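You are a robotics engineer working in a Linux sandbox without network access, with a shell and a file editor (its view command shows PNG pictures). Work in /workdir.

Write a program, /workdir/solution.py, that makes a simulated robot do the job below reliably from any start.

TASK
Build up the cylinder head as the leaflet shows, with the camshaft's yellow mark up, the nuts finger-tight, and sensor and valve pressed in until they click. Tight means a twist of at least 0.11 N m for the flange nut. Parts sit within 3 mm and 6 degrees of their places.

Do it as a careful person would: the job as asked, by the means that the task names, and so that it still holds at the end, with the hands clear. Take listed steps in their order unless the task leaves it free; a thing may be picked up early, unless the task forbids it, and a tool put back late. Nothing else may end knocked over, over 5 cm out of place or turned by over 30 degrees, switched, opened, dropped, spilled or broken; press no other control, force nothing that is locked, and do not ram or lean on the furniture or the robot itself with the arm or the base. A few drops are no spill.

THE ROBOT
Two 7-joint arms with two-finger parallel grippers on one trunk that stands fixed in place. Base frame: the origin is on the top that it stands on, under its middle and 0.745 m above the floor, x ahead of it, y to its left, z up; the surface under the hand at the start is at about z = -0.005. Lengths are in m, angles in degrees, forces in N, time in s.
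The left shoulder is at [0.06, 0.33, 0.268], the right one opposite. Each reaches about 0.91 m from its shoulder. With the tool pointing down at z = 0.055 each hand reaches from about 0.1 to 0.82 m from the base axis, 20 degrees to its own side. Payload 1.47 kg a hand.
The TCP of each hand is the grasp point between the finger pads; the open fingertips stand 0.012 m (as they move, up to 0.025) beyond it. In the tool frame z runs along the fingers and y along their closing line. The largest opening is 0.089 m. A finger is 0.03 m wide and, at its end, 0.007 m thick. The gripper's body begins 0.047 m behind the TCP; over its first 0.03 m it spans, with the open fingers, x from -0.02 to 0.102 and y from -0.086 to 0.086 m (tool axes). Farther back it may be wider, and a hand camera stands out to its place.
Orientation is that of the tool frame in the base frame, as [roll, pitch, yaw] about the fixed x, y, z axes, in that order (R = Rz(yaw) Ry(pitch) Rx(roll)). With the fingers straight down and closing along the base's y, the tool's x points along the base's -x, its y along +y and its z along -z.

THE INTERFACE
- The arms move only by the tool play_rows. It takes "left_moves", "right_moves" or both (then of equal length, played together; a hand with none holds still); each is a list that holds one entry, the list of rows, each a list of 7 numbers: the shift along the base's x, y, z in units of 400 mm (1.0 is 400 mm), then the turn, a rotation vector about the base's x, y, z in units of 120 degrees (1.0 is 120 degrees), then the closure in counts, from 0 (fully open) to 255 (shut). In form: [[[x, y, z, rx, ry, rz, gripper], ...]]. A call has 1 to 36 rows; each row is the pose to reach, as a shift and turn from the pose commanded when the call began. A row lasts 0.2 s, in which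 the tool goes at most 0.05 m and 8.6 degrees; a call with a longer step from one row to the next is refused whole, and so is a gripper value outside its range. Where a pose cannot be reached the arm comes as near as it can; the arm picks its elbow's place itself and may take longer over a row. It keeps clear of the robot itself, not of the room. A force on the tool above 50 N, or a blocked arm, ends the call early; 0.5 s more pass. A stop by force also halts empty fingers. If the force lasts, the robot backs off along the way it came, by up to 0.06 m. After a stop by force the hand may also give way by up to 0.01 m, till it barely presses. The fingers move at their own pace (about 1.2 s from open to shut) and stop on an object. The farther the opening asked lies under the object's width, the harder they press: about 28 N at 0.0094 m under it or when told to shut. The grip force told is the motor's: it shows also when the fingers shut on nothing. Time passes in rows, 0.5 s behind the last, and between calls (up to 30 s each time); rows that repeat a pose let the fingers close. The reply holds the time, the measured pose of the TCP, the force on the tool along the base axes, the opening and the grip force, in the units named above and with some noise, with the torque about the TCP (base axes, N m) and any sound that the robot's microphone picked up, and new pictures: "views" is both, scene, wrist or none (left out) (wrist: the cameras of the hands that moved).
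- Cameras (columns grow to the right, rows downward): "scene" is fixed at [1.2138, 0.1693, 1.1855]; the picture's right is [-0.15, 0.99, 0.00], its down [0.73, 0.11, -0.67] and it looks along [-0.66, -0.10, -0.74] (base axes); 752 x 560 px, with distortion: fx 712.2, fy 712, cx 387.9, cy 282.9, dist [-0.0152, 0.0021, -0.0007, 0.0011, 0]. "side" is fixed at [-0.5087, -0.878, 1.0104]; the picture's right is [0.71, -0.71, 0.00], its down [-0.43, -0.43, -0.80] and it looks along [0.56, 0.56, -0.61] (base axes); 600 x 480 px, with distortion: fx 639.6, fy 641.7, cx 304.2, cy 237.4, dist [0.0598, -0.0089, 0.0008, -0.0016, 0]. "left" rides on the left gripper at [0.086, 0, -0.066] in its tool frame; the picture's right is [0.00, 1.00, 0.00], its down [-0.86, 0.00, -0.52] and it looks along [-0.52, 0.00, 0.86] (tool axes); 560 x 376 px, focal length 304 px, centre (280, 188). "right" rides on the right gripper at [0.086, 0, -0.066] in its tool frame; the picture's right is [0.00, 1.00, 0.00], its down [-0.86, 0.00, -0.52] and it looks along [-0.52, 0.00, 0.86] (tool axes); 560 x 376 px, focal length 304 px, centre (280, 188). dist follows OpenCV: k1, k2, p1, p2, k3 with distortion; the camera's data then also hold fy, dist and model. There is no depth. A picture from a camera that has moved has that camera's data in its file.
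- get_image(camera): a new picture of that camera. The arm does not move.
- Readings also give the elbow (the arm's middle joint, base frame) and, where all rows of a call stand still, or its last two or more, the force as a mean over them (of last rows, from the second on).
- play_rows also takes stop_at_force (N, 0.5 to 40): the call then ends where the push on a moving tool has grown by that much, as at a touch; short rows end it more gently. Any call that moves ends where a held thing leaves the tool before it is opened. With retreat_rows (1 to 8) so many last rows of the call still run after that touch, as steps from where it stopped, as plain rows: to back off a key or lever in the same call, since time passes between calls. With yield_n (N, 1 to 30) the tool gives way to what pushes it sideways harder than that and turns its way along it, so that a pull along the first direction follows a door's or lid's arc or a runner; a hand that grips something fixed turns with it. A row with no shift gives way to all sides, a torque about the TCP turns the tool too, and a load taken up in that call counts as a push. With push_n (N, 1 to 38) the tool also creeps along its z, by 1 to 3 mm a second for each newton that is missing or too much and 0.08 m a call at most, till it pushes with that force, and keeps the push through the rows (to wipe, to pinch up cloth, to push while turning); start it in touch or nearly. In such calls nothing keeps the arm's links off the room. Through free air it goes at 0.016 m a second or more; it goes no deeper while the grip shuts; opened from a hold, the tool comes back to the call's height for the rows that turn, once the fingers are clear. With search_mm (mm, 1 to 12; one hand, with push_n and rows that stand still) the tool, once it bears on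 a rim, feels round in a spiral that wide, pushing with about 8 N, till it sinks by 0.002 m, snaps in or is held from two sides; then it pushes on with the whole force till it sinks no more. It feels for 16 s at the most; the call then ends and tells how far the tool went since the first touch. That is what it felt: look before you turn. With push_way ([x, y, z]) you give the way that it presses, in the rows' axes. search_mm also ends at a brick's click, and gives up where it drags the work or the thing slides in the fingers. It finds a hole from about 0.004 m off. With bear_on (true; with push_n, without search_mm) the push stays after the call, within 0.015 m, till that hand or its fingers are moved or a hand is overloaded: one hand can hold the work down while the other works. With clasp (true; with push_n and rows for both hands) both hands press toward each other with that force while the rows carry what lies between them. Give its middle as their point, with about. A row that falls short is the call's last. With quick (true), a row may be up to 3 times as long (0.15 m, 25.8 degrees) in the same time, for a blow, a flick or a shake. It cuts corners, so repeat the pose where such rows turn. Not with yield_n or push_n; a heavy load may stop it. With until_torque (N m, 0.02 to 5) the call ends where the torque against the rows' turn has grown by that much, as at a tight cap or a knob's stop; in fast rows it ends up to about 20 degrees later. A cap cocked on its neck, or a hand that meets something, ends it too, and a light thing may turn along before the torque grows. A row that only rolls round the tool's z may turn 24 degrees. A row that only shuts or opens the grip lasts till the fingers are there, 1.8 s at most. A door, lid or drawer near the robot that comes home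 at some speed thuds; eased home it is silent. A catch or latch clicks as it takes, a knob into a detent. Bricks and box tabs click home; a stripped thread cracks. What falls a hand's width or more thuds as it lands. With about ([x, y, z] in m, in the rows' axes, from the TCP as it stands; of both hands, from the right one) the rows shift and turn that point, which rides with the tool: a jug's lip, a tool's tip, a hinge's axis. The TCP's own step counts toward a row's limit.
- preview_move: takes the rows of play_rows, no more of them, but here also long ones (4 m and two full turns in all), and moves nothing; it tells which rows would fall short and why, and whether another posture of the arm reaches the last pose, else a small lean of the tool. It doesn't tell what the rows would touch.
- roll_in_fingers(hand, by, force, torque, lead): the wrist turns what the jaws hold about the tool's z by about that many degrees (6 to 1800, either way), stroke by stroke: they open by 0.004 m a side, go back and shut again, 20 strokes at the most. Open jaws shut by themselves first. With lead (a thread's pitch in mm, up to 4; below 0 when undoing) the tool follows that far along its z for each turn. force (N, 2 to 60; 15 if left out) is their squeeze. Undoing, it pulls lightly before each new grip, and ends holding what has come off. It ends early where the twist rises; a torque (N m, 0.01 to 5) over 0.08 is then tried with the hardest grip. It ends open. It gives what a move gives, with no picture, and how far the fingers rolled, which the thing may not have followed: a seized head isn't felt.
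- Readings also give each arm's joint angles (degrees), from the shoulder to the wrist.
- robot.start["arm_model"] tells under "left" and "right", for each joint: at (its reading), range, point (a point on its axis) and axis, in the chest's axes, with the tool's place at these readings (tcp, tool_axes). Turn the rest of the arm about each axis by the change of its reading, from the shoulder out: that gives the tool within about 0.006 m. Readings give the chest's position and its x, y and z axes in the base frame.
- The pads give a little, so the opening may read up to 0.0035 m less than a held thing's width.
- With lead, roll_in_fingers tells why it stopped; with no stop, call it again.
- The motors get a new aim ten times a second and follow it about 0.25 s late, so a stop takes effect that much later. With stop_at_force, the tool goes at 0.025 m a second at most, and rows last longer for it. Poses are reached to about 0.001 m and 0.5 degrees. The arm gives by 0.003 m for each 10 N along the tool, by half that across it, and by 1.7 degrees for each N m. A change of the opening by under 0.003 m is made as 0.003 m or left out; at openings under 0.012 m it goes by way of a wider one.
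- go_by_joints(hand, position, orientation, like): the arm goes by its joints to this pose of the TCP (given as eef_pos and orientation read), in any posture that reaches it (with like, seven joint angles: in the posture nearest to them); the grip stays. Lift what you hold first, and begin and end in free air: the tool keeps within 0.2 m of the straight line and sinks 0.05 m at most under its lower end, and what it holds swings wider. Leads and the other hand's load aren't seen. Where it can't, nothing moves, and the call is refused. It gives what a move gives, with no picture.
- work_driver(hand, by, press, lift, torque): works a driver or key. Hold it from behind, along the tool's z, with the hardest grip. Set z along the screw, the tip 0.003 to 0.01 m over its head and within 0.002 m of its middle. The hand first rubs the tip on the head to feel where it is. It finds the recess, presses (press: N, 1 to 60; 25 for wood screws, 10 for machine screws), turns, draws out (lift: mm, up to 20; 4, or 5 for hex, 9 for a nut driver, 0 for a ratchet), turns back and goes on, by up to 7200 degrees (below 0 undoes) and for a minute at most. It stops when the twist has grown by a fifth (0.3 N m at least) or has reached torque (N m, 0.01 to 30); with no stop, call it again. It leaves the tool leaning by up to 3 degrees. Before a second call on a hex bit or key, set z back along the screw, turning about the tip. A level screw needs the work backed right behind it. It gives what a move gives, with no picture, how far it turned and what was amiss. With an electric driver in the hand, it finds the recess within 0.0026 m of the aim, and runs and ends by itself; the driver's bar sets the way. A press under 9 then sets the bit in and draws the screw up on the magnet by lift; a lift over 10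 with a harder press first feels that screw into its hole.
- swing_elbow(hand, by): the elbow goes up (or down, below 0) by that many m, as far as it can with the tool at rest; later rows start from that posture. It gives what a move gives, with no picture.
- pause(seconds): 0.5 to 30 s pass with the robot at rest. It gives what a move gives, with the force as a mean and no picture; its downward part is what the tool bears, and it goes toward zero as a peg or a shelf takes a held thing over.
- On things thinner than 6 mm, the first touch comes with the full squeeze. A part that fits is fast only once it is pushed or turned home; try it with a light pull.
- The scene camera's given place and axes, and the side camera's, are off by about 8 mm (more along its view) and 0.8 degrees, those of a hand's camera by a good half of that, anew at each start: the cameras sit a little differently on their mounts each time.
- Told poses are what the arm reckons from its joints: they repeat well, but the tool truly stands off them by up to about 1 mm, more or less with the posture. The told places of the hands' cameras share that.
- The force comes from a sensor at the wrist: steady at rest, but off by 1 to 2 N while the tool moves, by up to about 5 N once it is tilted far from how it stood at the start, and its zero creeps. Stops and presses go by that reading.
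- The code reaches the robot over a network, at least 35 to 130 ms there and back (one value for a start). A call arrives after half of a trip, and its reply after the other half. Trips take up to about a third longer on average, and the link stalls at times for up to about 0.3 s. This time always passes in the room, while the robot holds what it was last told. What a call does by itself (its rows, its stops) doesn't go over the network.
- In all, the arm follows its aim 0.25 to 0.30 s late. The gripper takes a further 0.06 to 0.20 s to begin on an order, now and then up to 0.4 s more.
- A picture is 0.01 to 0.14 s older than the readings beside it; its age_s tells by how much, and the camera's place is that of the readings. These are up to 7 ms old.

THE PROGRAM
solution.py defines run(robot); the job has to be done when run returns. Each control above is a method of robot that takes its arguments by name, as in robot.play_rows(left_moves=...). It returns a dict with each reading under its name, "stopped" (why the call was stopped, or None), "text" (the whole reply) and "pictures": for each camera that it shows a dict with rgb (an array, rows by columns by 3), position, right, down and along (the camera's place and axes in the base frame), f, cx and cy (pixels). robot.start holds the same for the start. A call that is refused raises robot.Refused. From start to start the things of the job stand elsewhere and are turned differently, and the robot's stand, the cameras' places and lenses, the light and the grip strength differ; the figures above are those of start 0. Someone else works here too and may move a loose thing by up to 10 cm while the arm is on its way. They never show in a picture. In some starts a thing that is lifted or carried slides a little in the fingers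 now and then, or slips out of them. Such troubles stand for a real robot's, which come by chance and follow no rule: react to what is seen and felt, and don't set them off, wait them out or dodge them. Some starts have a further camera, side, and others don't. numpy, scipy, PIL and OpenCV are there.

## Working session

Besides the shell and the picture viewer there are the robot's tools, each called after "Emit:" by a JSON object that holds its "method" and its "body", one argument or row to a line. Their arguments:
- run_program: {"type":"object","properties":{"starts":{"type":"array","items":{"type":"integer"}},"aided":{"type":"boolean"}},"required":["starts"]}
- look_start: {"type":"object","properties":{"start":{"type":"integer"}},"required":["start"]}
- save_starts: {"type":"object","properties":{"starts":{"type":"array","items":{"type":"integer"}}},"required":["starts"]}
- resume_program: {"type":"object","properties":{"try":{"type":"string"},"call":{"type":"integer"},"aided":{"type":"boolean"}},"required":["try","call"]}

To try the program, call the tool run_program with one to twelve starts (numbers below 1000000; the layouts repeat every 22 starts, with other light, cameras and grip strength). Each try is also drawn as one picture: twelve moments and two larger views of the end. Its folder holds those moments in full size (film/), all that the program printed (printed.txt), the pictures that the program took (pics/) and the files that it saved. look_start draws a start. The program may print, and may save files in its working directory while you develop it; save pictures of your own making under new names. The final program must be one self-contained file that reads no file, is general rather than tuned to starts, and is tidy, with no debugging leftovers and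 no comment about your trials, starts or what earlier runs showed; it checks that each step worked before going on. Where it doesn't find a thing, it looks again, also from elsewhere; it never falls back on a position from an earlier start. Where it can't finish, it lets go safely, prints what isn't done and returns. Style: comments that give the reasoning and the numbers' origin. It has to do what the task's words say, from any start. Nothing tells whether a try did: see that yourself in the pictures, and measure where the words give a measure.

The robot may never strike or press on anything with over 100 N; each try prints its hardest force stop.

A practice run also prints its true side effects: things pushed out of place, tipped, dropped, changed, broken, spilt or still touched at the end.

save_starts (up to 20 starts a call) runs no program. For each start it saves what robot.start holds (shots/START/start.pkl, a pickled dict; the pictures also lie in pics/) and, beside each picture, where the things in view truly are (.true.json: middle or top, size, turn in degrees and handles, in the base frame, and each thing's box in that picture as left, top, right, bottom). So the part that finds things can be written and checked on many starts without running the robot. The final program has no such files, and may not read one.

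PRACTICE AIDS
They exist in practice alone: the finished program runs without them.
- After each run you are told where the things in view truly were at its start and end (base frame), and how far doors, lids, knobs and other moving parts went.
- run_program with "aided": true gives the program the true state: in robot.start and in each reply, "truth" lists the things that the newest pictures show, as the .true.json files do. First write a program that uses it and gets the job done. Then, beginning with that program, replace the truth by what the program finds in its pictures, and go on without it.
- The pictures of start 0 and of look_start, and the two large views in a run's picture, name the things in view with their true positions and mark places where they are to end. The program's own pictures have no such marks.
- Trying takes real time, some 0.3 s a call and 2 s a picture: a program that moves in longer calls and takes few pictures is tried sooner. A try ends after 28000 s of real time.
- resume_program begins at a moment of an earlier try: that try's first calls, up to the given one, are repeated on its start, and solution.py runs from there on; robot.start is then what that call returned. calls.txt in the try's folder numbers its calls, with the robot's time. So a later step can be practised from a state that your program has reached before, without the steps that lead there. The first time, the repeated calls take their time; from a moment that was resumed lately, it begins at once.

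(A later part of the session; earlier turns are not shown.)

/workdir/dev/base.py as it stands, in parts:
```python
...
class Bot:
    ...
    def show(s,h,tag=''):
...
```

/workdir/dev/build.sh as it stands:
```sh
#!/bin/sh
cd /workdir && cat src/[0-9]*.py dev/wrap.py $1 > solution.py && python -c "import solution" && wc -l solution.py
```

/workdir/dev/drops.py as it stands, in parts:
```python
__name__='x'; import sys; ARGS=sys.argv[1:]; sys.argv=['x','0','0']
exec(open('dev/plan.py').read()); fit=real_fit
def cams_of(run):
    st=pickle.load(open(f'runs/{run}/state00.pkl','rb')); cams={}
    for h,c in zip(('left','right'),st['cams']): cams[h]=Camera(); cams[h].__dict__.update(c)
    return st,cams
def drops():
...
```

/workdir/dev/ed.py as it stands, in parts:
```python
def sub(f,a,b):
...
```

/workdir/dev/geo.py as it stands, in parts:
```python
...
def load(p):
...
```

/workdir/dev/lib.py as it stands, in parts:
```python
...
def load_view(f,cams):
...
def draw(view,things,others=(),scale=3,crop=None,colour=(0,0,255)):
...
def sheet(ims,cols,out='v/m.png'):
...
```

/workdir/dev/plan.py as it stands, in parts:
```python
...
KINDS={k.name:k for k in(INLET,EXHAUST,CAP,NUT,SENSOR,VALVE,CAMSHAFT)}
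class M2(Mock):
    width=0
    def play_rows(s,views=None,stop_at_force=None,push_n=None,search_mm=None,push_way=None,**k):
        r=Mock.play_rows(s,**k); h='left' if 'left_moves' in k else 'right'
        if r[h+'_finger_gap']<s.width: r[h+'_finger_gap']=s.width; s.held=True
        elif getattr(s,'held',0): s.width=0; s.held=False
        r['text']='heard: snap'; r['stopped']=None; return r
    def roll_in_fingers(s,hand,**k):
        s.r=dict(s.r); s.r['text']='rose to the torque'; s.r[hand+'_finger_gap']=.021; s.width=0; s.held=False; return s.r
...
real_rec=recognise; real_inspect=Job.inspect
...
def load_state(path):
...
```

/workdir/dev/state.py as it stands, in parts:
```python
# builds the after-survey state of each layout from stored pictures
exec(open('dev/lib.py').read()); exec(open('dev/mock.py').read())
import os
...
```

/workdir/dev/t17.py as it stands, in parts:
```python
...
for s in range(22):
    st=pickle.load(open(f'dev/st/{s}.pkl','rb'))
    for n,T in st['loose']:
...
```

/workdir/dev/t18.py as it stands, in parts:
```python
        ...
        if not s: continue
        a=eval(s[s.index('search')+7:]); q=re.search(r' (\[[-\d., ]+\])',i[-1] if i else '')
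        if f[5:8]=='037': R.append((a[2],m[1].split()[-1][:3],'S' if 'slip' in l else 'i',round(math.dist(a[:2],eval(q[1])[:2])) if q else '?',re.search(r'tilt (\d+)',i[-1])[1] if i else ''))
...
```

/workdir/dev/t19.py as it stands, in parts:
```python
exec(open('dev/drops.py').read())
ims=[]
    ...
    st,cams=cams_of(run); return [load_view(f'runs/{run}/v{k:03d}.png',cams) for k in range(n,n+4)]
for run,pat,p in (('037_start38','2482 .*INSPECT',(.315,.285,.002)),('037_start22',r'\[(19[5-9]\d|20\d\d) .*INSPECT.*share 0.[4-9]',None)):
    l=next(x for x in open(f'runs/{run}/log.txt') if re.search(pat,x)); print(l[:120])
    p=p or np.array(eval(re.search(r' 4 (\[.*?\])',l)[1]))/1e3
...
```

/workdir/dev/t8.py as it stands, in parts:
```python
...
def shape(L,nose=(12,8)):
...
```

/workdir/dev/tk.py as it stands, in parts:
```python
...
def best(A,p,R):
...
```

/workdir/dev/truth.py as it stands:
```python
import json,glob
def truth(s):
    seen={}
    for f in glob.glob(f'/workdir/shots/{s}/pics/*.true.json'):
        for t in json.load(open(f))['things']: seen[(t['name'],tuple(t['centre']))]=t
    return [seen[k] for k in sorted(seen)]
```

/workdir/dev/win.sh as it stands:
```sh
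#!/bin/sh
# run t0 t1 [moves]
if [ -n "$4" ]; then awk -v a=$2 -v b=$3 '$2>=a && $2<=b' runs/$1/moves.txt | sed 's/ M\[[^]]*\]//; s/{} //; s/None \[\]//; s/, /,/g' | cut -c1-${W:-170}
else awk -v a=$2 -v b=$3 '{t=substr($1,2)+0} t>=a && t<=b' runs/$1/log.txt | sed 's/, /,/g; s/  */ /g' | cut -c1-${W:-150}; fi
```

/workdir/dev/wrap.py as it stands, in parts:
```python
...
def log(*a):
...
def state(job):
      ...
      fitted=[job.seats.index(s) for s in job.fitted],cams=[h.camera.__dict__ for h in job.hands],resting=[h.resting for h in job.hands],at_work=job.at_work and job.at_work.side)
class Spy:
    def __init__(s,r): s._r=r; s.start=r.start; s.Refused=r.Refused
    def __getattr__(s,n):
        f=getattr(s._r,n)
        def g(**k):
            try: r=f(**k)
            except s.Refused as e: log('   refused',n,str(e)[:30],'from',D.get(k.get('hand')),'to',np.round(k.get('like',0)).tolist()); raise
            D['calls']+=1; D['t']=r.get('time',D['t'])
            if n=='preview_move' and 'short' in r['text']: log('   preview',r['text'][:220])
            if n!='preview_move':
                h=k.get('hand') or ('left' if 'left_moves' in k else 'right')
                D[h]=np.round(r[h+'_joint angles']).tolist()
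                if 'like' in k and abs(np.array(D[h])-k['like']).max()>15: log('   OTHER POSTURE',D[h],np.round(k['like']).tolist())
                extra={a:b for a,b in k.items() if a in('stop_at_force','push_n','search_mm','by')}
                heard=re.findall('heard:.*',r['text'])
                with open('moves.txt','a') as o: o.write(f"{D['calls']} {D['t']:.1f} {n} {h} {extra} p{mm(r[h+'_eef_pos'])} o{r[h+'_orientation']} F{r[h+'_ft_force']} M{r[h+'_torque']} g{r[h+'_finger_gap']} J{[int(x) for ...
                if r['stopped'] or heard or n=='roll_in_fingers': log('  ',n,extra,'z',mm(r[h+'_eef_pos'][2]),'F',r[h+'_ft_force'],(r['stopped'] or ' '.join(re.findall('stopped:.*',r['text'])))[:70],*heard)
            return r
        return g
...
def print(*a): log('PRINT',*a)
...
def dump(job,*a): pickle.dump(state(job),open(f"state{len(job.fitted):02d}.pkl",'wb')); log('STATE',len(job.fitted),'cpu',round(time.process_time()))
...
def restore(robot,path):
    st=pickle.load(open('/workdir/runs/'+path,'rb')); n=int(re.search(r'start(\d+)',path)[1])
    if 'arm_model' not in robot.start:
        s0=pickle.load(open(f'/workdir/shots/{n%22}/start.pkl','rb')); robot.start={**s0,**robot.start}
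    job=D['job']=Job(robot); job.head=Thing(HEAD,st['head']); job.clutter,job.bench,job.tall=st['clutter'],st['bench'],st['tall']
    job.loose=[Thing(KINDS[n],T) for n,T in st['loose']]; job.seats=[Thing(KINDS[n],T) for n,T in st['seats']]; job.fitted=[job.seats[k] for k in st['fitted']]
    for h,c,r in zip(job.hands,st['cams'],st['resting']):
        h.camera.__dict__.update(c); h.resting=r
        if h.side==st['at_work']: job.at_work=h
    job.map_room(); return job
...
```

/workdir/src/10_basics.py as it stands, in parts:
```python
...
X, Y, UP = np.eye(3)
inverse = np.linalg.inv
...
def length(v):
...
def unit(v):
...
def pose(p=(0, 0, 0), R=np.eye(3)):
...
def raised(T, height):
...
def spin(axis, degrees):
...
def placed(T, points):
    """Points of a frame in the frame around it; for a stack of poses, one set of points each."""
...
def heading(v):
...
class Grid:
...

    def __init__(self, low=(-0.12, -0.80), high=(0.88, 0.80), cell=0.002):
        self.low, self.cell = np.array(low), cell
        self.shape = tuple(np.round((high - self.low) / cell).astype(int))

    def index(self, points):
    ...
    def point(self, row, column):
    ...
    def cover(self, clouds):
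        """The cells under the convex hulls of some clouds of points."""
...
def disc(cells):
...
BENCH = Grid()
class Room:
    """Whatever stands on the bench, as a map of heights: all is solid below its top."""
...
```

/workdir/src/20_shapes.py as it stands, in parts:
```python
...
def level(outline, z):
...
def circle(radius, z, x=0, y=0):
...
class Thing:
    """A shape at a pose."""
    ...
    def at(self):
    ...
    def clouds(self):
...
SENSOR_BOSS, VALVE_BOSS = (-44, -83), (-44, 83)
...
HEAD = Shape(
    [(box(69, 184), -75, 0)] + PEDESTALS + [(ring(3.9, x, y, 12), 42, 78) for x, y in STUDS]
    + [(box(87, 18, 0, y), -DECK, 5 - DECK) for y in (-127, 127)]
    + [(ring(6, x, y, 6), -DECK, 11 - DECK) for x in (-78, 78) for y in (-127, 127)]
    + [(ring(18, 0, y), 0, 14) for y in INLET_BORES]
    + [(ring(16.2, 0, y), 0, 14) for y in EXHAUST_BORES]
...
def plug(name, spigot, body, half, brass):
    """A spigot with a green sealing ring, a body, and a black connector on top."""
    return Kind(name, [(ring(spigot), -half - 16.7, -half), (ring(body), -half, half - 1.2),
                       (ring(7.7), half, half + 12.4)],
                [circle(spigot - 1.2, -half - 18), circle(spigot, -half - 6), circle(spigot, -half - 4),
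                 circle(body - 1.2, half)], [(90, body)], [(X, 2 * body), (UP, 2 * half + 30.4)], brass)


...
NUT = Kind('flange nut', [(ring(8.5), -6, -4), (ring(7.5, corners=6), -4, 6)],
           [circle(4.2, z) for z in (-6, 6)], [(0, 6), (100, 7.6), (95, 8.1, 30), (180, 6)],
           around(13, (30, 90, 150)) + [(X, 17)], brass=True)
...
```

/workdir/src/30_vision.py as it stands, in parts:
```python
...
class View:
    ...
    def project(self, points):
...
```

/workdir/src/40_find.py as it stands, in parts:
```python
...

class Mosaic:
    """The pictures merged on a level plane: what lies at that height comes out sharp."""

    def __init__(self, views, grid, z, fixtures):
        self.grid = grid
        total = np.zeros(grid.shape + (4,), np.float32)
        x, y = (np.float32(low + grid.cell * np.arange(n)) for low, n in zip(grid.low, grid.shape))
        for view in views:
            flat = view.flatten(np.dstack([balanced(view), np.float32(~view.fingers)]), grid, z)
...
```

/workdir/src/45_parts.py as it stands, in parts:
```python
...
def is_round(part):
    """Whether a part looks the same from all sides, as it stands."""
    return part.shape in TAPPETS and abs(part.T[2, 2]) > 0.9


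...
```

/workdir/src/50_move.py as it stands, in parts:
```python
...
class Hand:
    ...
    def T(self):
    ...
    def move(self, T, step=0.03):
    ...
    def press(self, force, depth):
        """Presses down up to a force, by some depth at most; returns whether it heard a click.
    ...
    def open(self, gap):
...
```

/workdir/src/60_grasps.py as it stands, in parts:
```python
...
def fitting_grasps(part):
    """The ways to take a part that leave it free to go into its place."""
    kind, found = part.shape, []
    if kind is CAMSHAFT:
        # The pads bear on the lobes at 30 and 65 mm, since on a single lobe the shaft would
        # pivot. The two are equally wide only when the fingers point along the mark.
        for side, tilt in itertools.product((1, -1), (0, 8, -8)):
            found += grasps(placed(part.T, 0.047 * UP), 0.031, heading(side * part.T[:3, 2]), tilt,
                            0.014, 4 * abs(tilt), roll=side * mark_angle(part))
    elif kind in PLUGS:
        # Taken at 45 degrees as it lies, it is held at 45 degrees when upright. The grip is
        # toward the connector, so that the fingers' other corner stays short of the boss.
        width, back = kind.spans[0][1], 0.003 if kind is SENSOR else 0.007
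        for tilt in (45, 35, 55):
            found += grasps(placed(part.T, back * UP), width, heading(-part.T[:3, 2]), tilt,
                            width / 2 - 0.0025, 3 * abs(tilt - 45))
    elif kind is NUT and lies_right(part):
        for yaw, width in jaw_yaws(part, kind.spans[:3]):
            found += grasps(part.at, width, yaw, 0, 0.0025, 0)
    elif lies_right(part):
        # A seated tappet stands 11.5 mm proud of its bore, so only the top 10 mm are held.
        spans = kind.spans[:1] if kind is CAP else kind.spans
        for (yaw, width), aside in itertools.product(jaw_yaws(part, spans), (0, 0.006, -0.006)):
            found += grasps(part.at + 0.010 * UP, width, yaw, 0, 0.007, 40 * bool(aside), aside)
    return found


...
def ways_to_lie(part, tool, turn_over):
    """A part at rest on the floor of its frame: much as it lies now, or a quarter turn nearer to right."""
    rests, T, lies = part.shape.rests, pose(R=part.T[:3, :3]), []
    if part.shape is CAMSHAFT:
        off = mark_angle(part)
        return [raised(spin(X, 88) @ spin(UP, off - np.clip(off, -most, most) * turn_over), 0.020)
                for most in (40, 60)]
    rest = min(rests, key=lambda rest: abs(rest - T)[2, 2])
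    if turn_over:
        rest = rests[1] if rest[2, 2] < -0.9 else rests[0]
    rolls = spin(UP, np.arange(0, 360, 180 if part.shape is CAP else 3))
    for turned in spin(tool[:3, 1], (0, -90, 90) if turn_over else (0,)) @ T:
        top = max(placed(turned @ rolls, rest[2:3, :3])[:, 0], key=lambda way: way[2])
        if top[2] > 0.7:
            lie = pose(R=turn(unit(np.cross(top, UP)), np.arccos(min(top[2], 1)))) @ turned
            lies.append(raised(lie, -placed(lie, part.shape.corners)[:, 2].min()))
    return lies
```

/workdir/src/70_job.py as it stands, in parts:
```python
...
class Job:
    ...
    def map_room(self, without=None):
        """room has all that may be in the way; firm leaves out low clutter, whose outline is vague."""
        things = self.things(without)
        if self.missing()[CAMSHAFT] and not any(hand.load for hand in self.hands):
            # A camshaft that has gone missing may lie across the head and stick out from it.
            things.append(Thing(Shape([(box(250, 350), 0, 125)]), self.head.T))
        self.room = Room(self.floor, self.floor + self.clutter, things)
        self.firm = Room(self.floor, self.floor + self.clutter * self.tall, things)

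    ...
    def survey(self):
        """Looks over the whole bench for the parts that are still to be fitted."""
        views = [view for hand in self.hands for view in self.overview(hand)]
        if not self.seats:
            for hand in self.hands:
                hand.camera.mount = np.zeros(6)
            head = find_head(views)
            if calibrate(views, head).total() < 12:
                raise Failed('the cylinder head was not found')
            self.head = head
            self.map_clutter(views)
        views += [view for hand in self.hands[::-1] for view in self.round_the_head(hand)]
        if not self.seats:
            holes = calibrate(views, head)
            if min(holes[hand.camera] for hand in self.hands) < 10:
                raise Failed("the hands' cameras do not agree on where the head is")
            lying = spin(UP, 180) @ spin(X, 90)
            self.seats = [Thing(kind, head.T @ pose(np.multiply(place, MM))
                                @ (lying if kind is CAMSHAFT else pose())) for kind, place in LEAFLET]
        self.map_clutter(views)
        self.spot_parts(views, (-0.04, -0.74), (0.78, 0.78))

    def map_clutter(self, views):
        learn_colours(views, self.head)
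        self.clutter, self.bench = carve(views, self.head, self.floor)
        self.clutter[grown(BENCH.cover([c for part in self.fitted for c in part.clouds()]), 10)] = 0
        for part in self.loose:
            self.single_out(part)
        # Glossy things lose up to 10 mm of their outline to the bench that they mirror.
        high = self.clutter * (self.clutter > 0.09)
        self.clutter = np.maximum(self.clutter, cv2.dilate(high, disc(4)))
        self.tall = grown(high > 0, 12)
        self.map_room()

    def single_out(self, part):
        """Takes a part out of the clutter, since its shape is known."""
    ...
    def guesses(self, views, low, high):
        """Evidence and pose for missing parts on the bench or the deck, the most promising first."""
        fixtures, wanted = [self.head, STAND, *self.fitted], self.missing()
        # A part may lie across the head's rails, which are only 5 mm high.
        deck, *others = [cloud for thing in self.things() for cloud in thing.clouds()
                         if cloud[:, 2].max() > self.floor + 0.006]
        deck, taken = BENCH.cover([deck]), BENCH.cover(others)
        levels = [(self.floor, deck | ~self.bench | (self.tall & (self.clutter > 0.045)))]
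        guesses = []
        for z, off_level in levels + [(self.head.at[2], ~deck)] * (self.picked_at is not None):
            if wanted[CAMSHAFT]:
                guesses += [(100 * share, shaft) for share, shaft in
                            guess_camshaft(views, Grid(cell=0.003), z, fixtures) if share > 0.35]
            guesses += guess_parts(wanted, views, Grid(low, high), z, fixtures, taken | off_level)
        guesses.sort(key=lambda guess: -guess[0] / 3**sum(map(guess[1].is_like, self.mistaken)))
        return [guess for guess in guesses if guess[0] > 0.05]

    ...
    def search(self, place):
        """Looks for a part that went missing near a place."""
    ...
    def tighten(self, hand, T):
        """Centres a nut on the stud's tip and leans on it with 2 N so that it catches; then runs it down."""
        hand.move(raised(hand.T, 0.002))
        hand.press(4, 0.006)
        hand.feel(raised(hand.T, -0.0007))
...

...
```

View /workdir/start0/pics/000_scene.png

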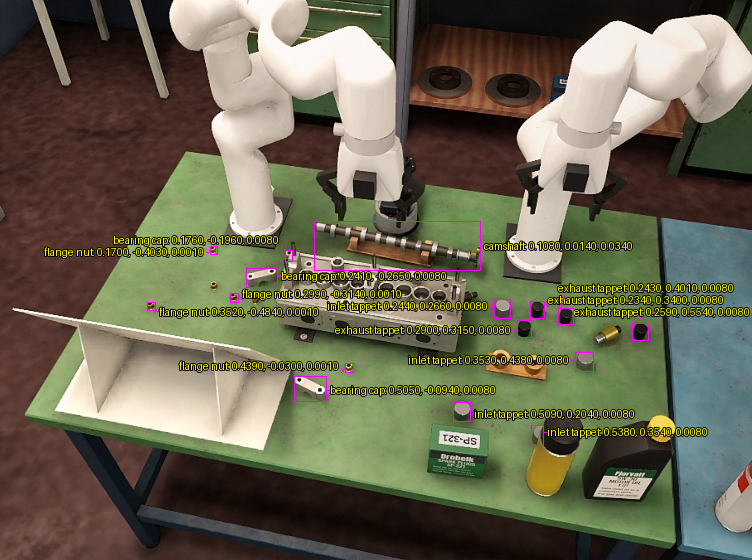

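```bash
cd /workdir && python dev/t18.py; grep -h -A3 'slipped out' runs/03[4-7]*/log.txt | grep 'search \[' | awk '{print $4,$5,$6}' | paste -sd' '; sh dev/win.sh 037_start32 1030 1064; sh dev/win.sh 037_start32 1036 1052 m; sh dev/win.sh 037_start37 1607 1649 | head -20
```

```text
z29 S tap d40 t90; z38 i nut d20 t95; z41 i nut d2 t0; z41 i val d? t; z46 S tap d25 t90; z48 i tap d0 t0; z49 S tap d0 t0; z51 S tap d? t; z53 S cap d9 t0; z53 i tap d44 t90; z54 i cap d11 t90; z58 i nut d45 t0; z59 i nut d75 t100; z62 i cap d1 t0; z62 i nut d167 t0; z71 i sen d93 t90; z72 i nut d100 t95; z74 i cap d56 t90; z76 i tap d14 t0; z76 i cap d70 t90; z78 i tap d109 t90; z80 S tap d50 t0; z96 S sen d111 t90; z100 i tap d98 t0; z109 i cap d35 t90; z110 i tap d11 t0; z114 i nut d107 t100; z116 i nut d62 t0; z118 i nut d33 t95; z133 i val d232 t90; z135 i cap d41 t0; z142 i tap d117 t90; z144 i nut d48 t0; z159 S tap d242 t0; z159 i tap d41 t0; z162 S nut d124 t180; z166 i nut d6 t0; z184 i tap d203 t91; z198 i tap d190 t180; z199 i tap d668 t81; z205 S tap d15 t0; z205 S tap d299 t74; z224 i cap d79 t100; z229 S tap d130 t0; z242 i nut d? t; z248 S sen d? t; z253 S sen d? t
[332.8, 346.0, 46.3] [580.6, 164.5, 224.3] [429.4, -240.0, 85.3] [590.4, 120.6, 46.7] [520.5, -27.0, 244.7] [338.6, -91.5, 194.8] [346.7, -264.5, 161.9] [381.9, -81.6, 253.2] [585.0, 326.1, 46.4] [224.4, 531.9, 95.9] [486.3, 23.6, 247.5] [550.2, 367.1, 49.0] [549.9, 366.8, 228.9] [271.2, 433.3, 80.2] [394.2, 246.6, 205.4] [393.4, -352.0, 52.8] [510.1, 280.2, 28.7] [506.8, 277.1, 158.9] [430.7, 133.2, 205.3] [348.6, 559.0, 50.6]
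[1031 c609] fit flange nut ['v103'] share 0.52 px 194 moved [-2.6,3.4,-3.2] 2.9 deg
[1037 c613] play_rows {'stop_at_force': 5} z 197.8 F [0.7,-2.6,-1.8] stopped in row 5 (right hand): the force on the tool changed by as muc
[1037 c613] brought yaw -51 lean 0 off [1.2,-2.3,8.4] J [57.0,26.0,1.0,88.0,-1.0,67.0,110.0]
[1061 c621] roll_in_fingers {'by': 1000} z 198.7 F [-0.4,-0.3,-0.3] the grip shut on nothing heard: thud
[1063 c624] PRINT Setback: the nut did not run down tight.
[1063 c624] search [375.1,175.1,189.4]
613 1036.9 play_rows right {'stop_at_force': 5} p[376.3,172.8,197.8] o[179.8,-0.3,-51.5] F[0.7,-2.6,-1.8] g0.0128 J[57,26,1,88,-1,67,110] stopped in row 5 (right hand): t
614 1037.8 play_rows right p[375.0,175.3,201.8] o[-180.0,0.4,-51.0] F[-1.0,-0.7,0.9] g0.0128 J[57,25,1,87,0,67,109] 
615 1038.6 play_rows right p[375.5,174.8,200.0] o[179.9,0.4,-51.1] F[-0.7,-0.1,-0.1] g0.0128 J[57,26,1,88,0,67,109] 
616 1039.4 play_rows right p[375.4,175.0,200.1] o[-180.0,0.4,-51.0] F[-0.5,0.1,1.7] g0.0128 J[57,26,1,88,0,67,109] 
617 1040.2 play_rows right p[375.5,175.0,200.1] o[179.9,0.4,-51.0] F[-1.1,-0.8,3.7] g0.0128 J[57,26,1,88,0,67,109] 
618 1041.0 play_rows right p[375.5,175.1,200.1] o[179.9,0.4,-51.0] F[-1.5,-1.5,5.2] g0.0128 J[57,26,1,88,0,67,109] 
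619 1041.8 play_rows right p[375.5,175.1,200.0] o[179.9,0.4,-51.0] F[-0.9,-0.3,2.4] g0.0128 J[57,26,1,87,0,67,109] 
620 1042.6 play_rows right p[375.5,175.1,200.0] o[179.9,0.4,-51.0] F[-0.8,-0.3,2.4] g0.0128 J[57,26,1,87,0,67,109] 
[1607 c913] INJECT way valve [453.2,10.3,133.1]
[1609 c914] play_rows {} z 154.2 F [0.5,-0.4,0.0] heard: thud
[1609 c914] PRINT Setback: injected drop.
[1609 c914] search [453.2,10.3,133.1]
[1648 c932] INSPECT valve v155 4 [491.6,-218.5,6.3] tilt 90 true share 0.65 moved [-2.9,-1.8,0.0] 9.0 deg 
[1648 c932] missing {} odd []
[1648 c932] install valve [312.8,16.1,123.2]
[1648 c932] PRINT Setback: no valve can be gripped.
[1648 c932] install valve [312.8,16.1,123.2]
[1648 c932] PRINT Setback: no valve can be gripped.
[1648 c932] install valve [312.8,16.1,123.2]
[1648 c932] PRINT Setback: no valve can be gripped.
[1648 c932] install valve [312.8,16.1,123.2]
[1648 c932] PRINT Setback: no valve can be gripped.
[1648 c932] install valve [312.8,16.1,123.2]
[1648 c932] PRINT Setback: no valve can be gripped.
[1648 c932] PRINT GAVE UP valve
[1648 c932] install sensor [315.6,-149.8,128.4]
[1648 c932] pick sensor [438.6,350.5,9.0] left yaw -65 lean 45 w 26.8 open 38.8
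```

```bash
cd /workdir && cat > /tmp/e.py <<'EOF'
exec(open('dev/ed.py').read())
import glob,re,pickle,numpy as np
for f in glob.glob('src/*.py'):
    s=open(f).read()
    s=re.sub(r'SENSOR|VALVE',lambda m:{'SENSOR':'VALVE','VALVE':'SENSOR'}[m[0]],s)
    open(f,'w').write(s)
sub('20',"""VALVE = plug('sensor', 8.2, 13.4, 16.3, brass=True)
SENSOR = plug('valve', 5.9, 10.7, 11.1, brass=False)
PLUGS = VALVE, SENSOR""","""SENSOR = plug('sensor', 5.9, 10.7, 11.1, brass=False)
VALVE = plug('valve', 8.2, 13.4, 16.3, brass=True)
PLUGS = SENSOR, VALVE""")
sub('20',"VALVE_BOSS, SENSOR_BOSS = (-44, -83), (-44, 83)","SENSOR_BOSS, VALVE_BOSS = (-44, 83), (-44, -83)")
sub('10',"high=(0.88, 0.80)","high=(0.88, 1.00)")
sub('70',"(0.78, 0.78))","(0.78, 0.96))")
sub('70',"""        hand.move(raised(hand.T, 0.002))
        hand.press(4, 0.006)""","""        # The tip has drawn the hand aside. Once lifted, it springs back and must be sent there again.
        for centred in [raised(hand.T, 0.002)] * 2:
            hand.move(centred)
        hand.press(4, 0.006)""")
sub('20',"""circle(body - 1.2, half)], [(90, body)], [(X, 2 * body), (UP, 2 * half + 30.4)], brass)""",
"""circle(body - 1.2, half)], [(90, body), (180, half + 12.4), (0, half + 18)],
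                [(X, 2 * body), (UP, 2 * half + 30.4)], brass)""")
sub('60',"    elif kind in PLUGS:\n","    elif kind in PLUGS and abs(part.T[2, 2]) < 0.5:\n")
sub('60',"        rest = rests[1] if rest[2, 2] < -0.9 else rests[0]","        rest = next(other for other in rests if abs(other - rest)[2, 2] < 1.5)")
sub('45',"    return part.shape in TAPPETS and abs(part.T[2, 2]) > 0.9","    return part.shape in TAPPETS + PLUGS and abs(part.T[2, 2]) > 0.9")
# dev pickles: new names and the wider grid
sw={'sensor':'valve','valve':'sensor'}
for f in glob.glob('dev/st/*.pkl')+glob.glob('runs/03[4-7]*/state*.pkl'):
    st=pickle.load(open(f,'rb'))
    if st['clutter'].shape[1]==900: continue
    for k in('loose','seats'): st[k]=[(sw.get(n,n),T) for n,T in st[k]]
    for k in('clutter','bench','tall'): st[k]=np.pad(st[k],((0,0),(0,100)))
    pickle.dump(st,open(f,'wb'))
EOF
python /tmp/e.py; grep -n 'SENSOR\|VALVE' src/*.py | cut -c1-150; df -h /workdir | tail -1
cat > dev/t20.py <<'EOF'
exec(open('dev/drops.py').read())
ims=[]
for run,kind in(('037_start37',SENSOR),('037_start22',NUT)):
    L=[l for l in open(f'runs/{run}/log.txt')]
    k=next(i for i,l in enumerate(L) if 'can be gripped' in l)
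    l=[x for x in L[:k] if 'INSPECT' in x][-1]; print(l[:120]); n=int(re.search(r' v(\d+)',l)[1]); at=np.array(eval(re.search(r' (\[[-\d., ]+\])',l)[1]))/1e3
    stn=[re.search(r'STATE (\d+)',x)[1] for x in L[:k] if 'STATE' in x][-1]
    job=load_state(f'{run}/state{int(stn):02d}.pkl'); cams={h.side:h.camera for h in job.hands}
    V=[load_view(f'runs/{run}/v{i:03d}.png',cams) for i in range(n,n+4)]
    p=Thing(kind,pose([*at[:2],job.floor])@kind.rests[0]); print(real_rec(p,V,[job.head],True),p.at)
    pickle.dump((f'{run}/state{int(stn):02d}.pkl',kind.name,p.T),open(f'/tmp/case_{run}.pkl','wb'))
    i,j=BENCH.index(p.at); 
    m=np.dstack([np.uint8(np.clip(job.clutter/.3,0,1)**.5*255)]*3); m[...,0]=job.tall*120; m[BENCH.cover(p.clouds())]=(0,0,255); m[BENCH.cover(job.head.clouds())]=(0,160,0)
    ims+=[cv2.resize(m[i-62:i+63,j-62:j+63],None,fx=3,fy=3,interpolation=0),draw(V[1],[p],scale=1)]
sheet(ims,2)
EOF
timeout 200 python dev/t20.py
```

```text
src/20_shapes.py:101:SENSOR_BOSS, VALVE_BOSS = (-44, 83), (-44, -83)
src/20_shapes.py:111:    + [(ring(13.5, *VALVE_BOSS), 0, 18), (ring(10.5, *SENSOR_BOSS), 0, 18)],
src/20_shapes.py:180:SENSOR = plug('sensor', 5.9, 10.7, 11.1, brass=False)
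src/20_shapes.py:181:VALVE = plug('valve', 8.2, 13.4, 16.3, brass=True)
src/20_shapes.py:182:PLUGS = SENSOR, VALVE
src/30_vision.py:88:                 + [(ring(6, x, y), 0, 0) for x, y in [*BOLT_HOLES[:, :2], VALVE_BOSS, SENSOR_BOSS]])
src/45_parts.py:40:    if part.shape is VALVE:
src/60_grasps.py:51:        width, back = kind.spans[0][1], 0.003 if kind is VALVE else 0.007
src/70_job.py:9:           + [(SENSOR, (*SENSOR_BOSS, 29.1)), (VALVE, (*VALVE_BOSS, 34.3))])
src/70_job.py:12:         VALVE: (17.4, 15), SENSOR: (18, 15.5)}
/dev/vda        252G  8.5G   73G  11% /
[1648 c932]    INSPECT valve v155 4 [491.6, -218.5, 6.3] tilt 90 true share 0.65 moved [-2.9, -1.8, 0.0] 9.0 deg 

0.6420428675903023 [ 0.4914 -0.2185  0.0063]
[2049 c1008]    INSPECT flange nut v157 4 [350.7, -278.3, 1.2] tilt 0 true ([-0.7, -0.7, -0.2], 0) share 0.59 moved [0.7
0.5872076043501236 [ 0.3507 -0.2783  0.0012]
```

View /workdir/v/m.png

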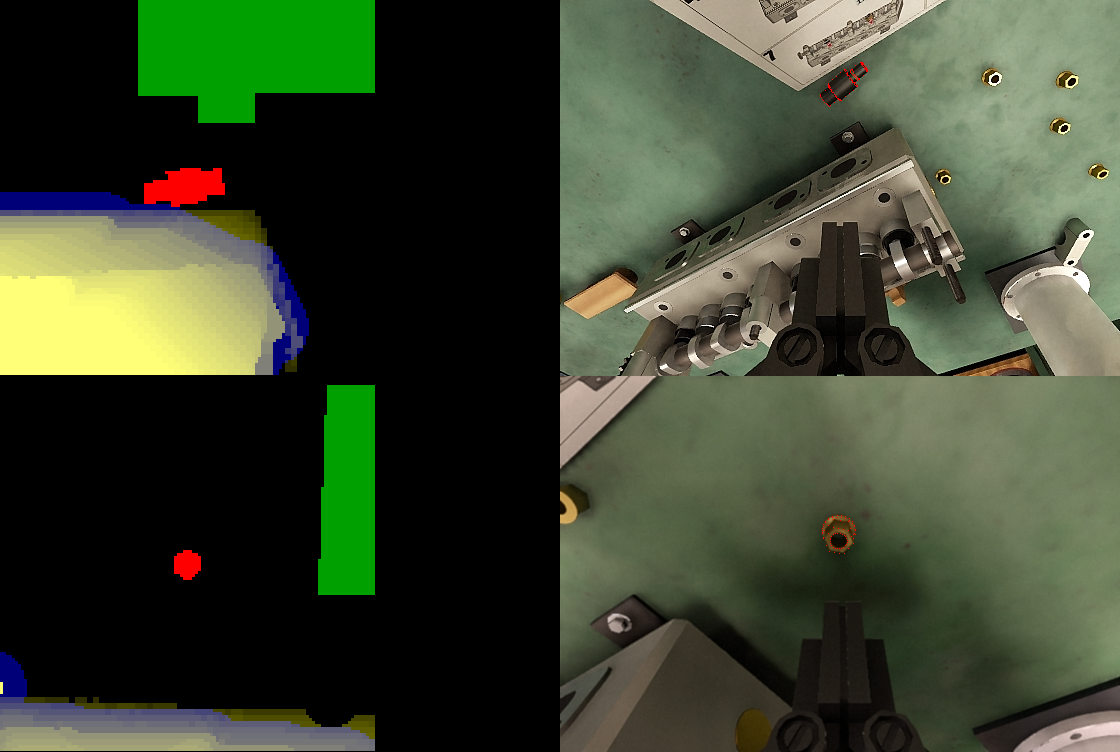

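```bash
cd /workdir && cat > dev/t21.py <<'EOF'
exec(open('dev/drops.py').read())
out={}
for s in (22,23,24,25,26,27,28,29,32,33,37,38):
    run=f'037_start{s}'; job=load_state(run+'/state00.pkl'); cams={h.side:h.camera for h in job.hands}
    V=[load_view(f'runs/{run}/v{i:03d}.png',cams) for i in range(20)]
    sift=cv2.SIFT_create(); F=[sift.detectAndCompute(cv2.cvtColor(v.rgb.copy(),cv2.COLOR_RGB2GRAY),np.uint8(~v.fingers)) for v in V]
    P=[]
    for a,b in itertools.combinations(range(len(V)),2):
        if not .1<length(V[a].eye-V[b].eye)<.3: continue
        m=[x for x,y in cv2.BFMatcher().knnMatch(F[a][1],F[b][1],k=2) if x.distance<.75*y.distance]
        if len(m)<5: continue
        ua=np.array([F[a][0][x.queryIdx].pt for x in m]); ub=np.array([F[b][0][x.trainIdx].pt for x in m])
        Q=cv2.triangulatePoints(V[a].lens@inverse(V[a].T)[:3],V[b].lens@inverse(V[b].T)[:3],ua.T,ub.T); Q=(Q[:3]/Q[3]).T
        P.append(Q[(length(V[a].project(Q)-ua)<.7)])
    P=np.concatenate(P); n,lab=cv2.connectedComponents(np.uint8(job.clutter>.09)); big=np.bincount(lab.ravel())[1:].argmax()+1
    P=P[(lab[BENCH.index(P)]==big)&(P[:,2]>job.floor+.01)]
    rng=np.random.default_rng(0); best=[]
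    if len(P)<10: print(s,'few'); continue
    for _ in range(300):
        a,b,c=P[rng.choice(len(P),3,replace=False)]; nn=unit(np.cross(b-a,c-a)); I=P[abs((P-a)@nn)<.002]
        if len(I)>len(best) and length(nn)>.5: best=I
    c=best.mean(0); nn=np.linalg.svd(best-c)[2][2]; nn*=np.sign(nn[2]); h=unit(nn*[1,1,0])
    foot=c+h*(c[2]-job.floor)*nn[2]/length(nn[:2]); foot[2]=job.floor; out[s]=(foot,nn)
    prof=[int(1e3*job.clutter[BENCH.index(foot-h*d/1e3)]) for d in (-15,-10,-5,0,5,10,20,30,40,60,80,100,140)]
    print(s,len(best),'lean %.1f'%np.degrees(np.arcsin(nn[2])),'facing %.0f'%heading(h),'foot',foot[:2].round(3),'zmax %.2f'%best[:,2].max(),prof)
pickle.dump(out,open('/tmp/leaf.pkl','wb'))
EOF
timeout 500 python dev/t21.py
```

```text
22 few
23 few
24 36 lean 30.3 facing -180 foot [ 0.553 -0.3  ] zmax 0.19 [0, 0, 0, 124, 172, 304, 304, 304, 304, 304, 304, 304, 304]
25 15 lean 30.2 facing 178 foot [ 0.474 -0.351] zmax 0.21 [0, 0, 0, 0, 28, 40, 100, 148, 184, 244, 304, 304, 304]
26 15 lean 31.3 facing 179 foot [ 0.522 -0.306] zmax 0.26 [0, 0, 0, 0, 28, 112, 172, 304, 304, 304, 304, 304, 304]
27 8 lean 30.9 facing 178 foot [ 0.48  -0.331] zmax 0.18 [0, 0, 0, 0, 22, 46, 124, 148, 196, 304, 304, 304, 304]
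28 few
29 17 lean 30.1 facing -178 foot [ 0.543 -0.468] zmax 0.22 [0, 0, 0, 0, 40, 100, 148, 220, 268, 304, 304, 304, 304]
32 14 lean 29.7 facing 174 foot [ 0.502 -0.232] zmax 0.22 [0, 0, 0, 10, 22, 46, 100, 136, 172, 232, 304, 304, 304]
33 20 lean 30.3 facing -172 foot [ 0.591 -0.479] zmax 0.20 [0, 0, 0, 0, 136, 172, 256, 304, 304, 304, 304, 304, 304]
37 9 lean 27.7 facing 179 foot [ 0.506 -0.424] zmax 0.09 [0, 0, 0, 0, 40, 52, 124, 160, 196, 280, 304, 304, 304]
38 12 lean 29.9 facing 177 foot [ 0.494 -0.183] zmax 0.20 [0, 0, 0, 0, 34, 46, 100, 136, 172, 232, 280, 304, 304]
```

```bash
cd /workdir && cat dev/state.py; cat > /tmp/a.py <<'EOF'
exec(open('dev/lib.py').read())
ims=[]
for s in range(22):
    st=pickle.load(open(f'dev/st/{s}.pkl','rb'))
    m=np.dstack([np.uint8(np.clip(st['clutter']/.3,0,1)**.5*255)]*3); m[~st['bench']&(st['clutter']==0)]=(90,0,0); m[BENCH.cover(Thing(HEAD,st['head']).clouds())]=(0,160,0)
    m=cv2.resize(m,None,fx=.31,fy=.31,interpolation=cv2.INTER_AREA); cv2.putText(m,str(s),(3,12),0,.45,(0,255,255)); ims.append(m)
sheet(ims,4)
EOF
timeout 100 python /tmp/a.py
```

```text
# builds the after-survey state of each layout from stored pictures
exec(open('dev/lib.py').read()); exec(open('dev/mock.py').read())
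import os
os.makedirs('dev/st',exist_ok=True)
for s in map(int,sys.argv[1:]):
    t=time.process_time()
    job=Job(Mock(s%100)); V,_=load_survey(s,{h.side:h.camera for h in job.hands})
    far=[v for v in V[:20]]; near=V[20:]
    job.overview=lambda hand:[v for v in far if v.hand==hand.side]
    job.round_the_head=lambda hand:[v for v in near if v.hand==hand.side]
    INS=[]
    def ins(p):
        sh=recognise(p,best_views(p,V,[job.head],4),job.things(p),True); INS.append((p.shape.name,p.at.round(3).tolist(),round(float(p.T[2,2]),2),round(float(sh),2))); return sh>.3
    job.inspect=ins; g=job.guesses; G=[]
    job.guesses=lambda *a:(G.extend(g(*a)),G)[1]
    job.survey(); ev=sorted(round(float(max(e for e,q in G if q.is_like(p))),2) for p in job.loose)
    fa=sorted((round(float(e),2) for e,q in G if all(length(q.at-p.at)>.03 for p in job.loose) and q.shape is not CAMSHAFT),reverse=True); print(s,'weakest',ev[:3],'false',fa[:2],INS)
    st=dict(head=job.head.T,clutter=job.clutter,bench=job.bench,tall=job.tall,loose=[(p.shape.name,p.T) for p in job.loose],seats=[(p.shape.name,p.T) for p in job.seats],cams=[h.camera.__dict__ for h in job.hands])
    pickle.dump(st,open(f'dev/st/{s%100}.pkl','wb')); print(s,len(job.loose),{k.name:v for k,v in job.missing().items()},round(time.process_time()-t),flush=True)
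```

View /workdir/v/m.png

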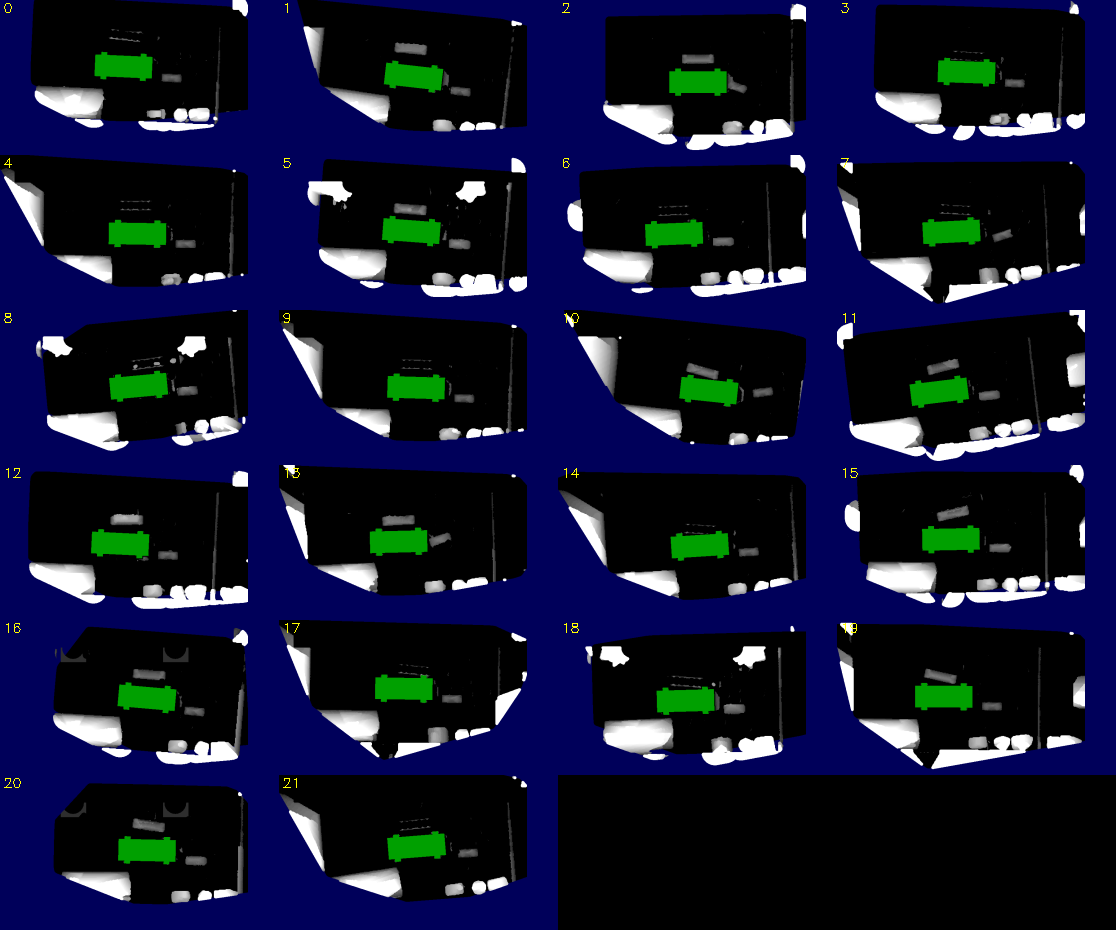

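```bash
cd /workdir && cat > /tmp/e.py <<'EOF'
exec(open('dev/ed.py').read())
sub('40','''class Mosaic:''','''def leaflet_in(heights):
    """The heights of the leaflet, which stands on the robot's right and leans back by 30 degrees.

    The pictures bound it only as a steep wall, but rolling parts fetch up against its foot.
    """
    cells = level(BENCH.point(*np.indices(BENCH.shape)).reshape(-1, 2), 0)
    front = (heights > 0) & (np.roll(heights, 1, 0) == 0) & (np.roll(heights, -25, 0) > 0.09)
    fronts = cells[front.ravel() & (cells[:, 1] < 0)]
    foot = max((fronts[length(np.cross(fronts - a, unit(b - a))) < 0.003]
                for a, b in itertools.combinations(fronts[::10], 2)), key=len, default=[])
    # The foot is 0.42 m long; half of it must show. Its lowest 5 mm pass for bench.
    if len(foot) * BENCH.cell < 0.21:
        return np.zeros(BENCH.shape)
    skew = np.degrees(np.arctan(np.polyfit(foot[:, 1], foot[:, 0], 1)[0]))
    behind, along, _ = placed(spin(UP, skew), cells - foot.mean(0)).T.reshape(3, *BENCH.shape)
    slope = np.maximum(behind + 0.005, 0) / np.tan(np.radians(30)) * (abs(along) < 0.3)
    return np.minimum(slope, cv2.dilate(heights, disc(4)))


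class Mosaic:''')
sub('70',"""        for part in self.loose:
            self.single_out(part)
        # Glossy""","""        for part in self.loose:
            self.single_out(part)
        self.leaflet = leaflet_in(self.clutter)
        self.clutter[self.leaflet > 0] = 0
        # Glossy""")
sub('70',"""        self.room = Room(self.floor, self.floor + self.clutter, things)
        self.firm = Room(self.floor, self.floor + self.clutter * self.tall, things)""","""        self.room, self.firm = (Room(self.floor, self.floor + np.maximum(clutter, self.leaflet), things)
                                for clutter in (self.clutter, self.clutter * self.tall))""")
sub('70',"""        levels = [(self.floor, deck | ~self.bench | (self.tall & (self.clutter > 0.045)))]""","""        levels = [(self.floor, deck | ~self.bench | (self.clutter * self.tall + self.leaflet > 0.045))]""")
sub('/workdir/dev/wrap.py',"tall=job.tall,","tall=job.tall,leaflet=np.float32(job.leaflet),")
sub('/workdir/dev/state.py',"tall=job.tall,","tall=job.tall,leaflet=np.float32(job.leaflet),")
fix='''
def set_leaflet(job,st):
    job.leaflet=st['leaflet'] if 'leaflet' in st else leaflet_in(cv2.erode(job.clutter,disc(0)))
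    job.clutter[job.leaflet>0]=0
'''
for f in('dev/wrap.py','dev/plan.py'):
    s=open(f).read(); s=s.replace("st['bench'],st['tall']","st['bench'],st['tall']; set_leaflet(job,st)").replace("\nclass Spy:",fix+"class Spy:").replace("\nclass M2(",fix+"class M2("); open(f,'w').write(s)
EOF
python /tmp/e.py; cat dev/sv.py; cat > dev/t22.py <<'EOF'
# recomputes the clutter of the run's first state from its survey pictures; checks the leaflet
exec(open('dev/drops.py').read()); leaf=pickle.load(open('/tmp/leaf.pkl','rb')); ims=[]
for s in map(int,ARGS):
    run=f'037_start{s}'; job=load_state(run+'/state00.pkl'); cams={h.side:h.camera for h in job.hands}
    V=[load_view(f,cams) for f in sorted(glob.glob(f'runs/{run}/v0[0-3]?.png')) if json.load(open(f[:-4]+'.json'))['stack']==['begin','survey']]
    t=time.time(); job.map_clutter(V); t=time.time()-t
    for f in glob.glob(f'runs/{run}/state*.pkl'):
        st=pickle.load(open(f,'rb')); st.update(clutter=job.clutter,bench=job.bench,tall=job.tall,leaflet=np.float32(job.leaflet)); pickle.dump(st,open(f,'wb'))
    if s in leaf:
        foot,nn=leaf[s]; print(s,len(V),round(t),[int(1e3*job.leaflet[BENCH.index(foot-unit(nn*[1,1,0])*d/1e3)]-max(d,0)*1.732) for d in (-10,-5,0,5,10,20,40,80)])
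    m=np.dstack([np.uint8(np.clip(a/.3,0,1)**.5*255) for a in (job.clutter,job.clutter,job.clutter+job.leaflet)]); m[~job.bench&(job.clutter+job.leaflet==0)]=(90,0,0); m[BENCH.cover(job.head.clouds())]=(0,160,0)
    cv2.imwrite(f'/tmp/m{s}.png',cv2.resize(m,None,fx=.31,fy=.31,interpolation=cv2.INTER_AREA))
EOF
export OMP_NUM_THREADS=1; (timeout 400 python dev/t22.py 22 23 24 25 26 27 & timeout 400 python dev/t22.py 28 29 32 33 37 38; wait); python -c "
exec(open('dev/lib.py').read()); sheet([cv2.imread(f'/tmp/m{s}.png') for s in (22,23,24,25,26,27,28,29,32,33,37,38)],4)"
```

```text
exec(open('dev/lib.py').read()); exec(open('dev/mock.py').read())
def survey_of(run):
    s=int(run.split('start')[1])
    job=Job(Mock(s%22)); cams={h.side:h.camera for h in job.hands}
    V=[]
    for f in sorted(glob.glob(f'runs/{run}/v*.png')):
        d=json.load(open(f[:-4]+'.json'))
        if d['stack']!=['begin','survey']: break
        v=load_view(f,cams); v.d=d; V.append(v)
    far=[v for v in V if v.eye[2]>.36 and V.index(v)<20]; near=[v for v in V if v not in far]
    job.overview=lambda hand:[v for v in far if v.hand==hand.side]
    job.round_the_head=lambda hand:[v for v in near if v.hand==hand.side]
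    return job,V
24 32 1 [0, 0, 5, 3, 5, 5, 5, 5]
25 32 1 [0, 0, 2, 3, 2, 2, 2, 2]
26 32 2 [0, 0, 0, 0, -2, -2, -2, -2]
27 32 1 [0, 0, 2, 0, 2, 2, 2, 2]
29 32 1 [0, 0, 2, 4, 2, 2, 2, 2]
32 31 1 [0, 0, 7, 5, 7, 7, 7, 8]
33 32 1 [0, 0, 3, 4, 3, 3, 4, 4]
37 32 2 [0, 1, 8, 10, 8, 8, 8, 8]
38 31 1 [0, 0, 5, 7, 6, 6, 6, 6]
```

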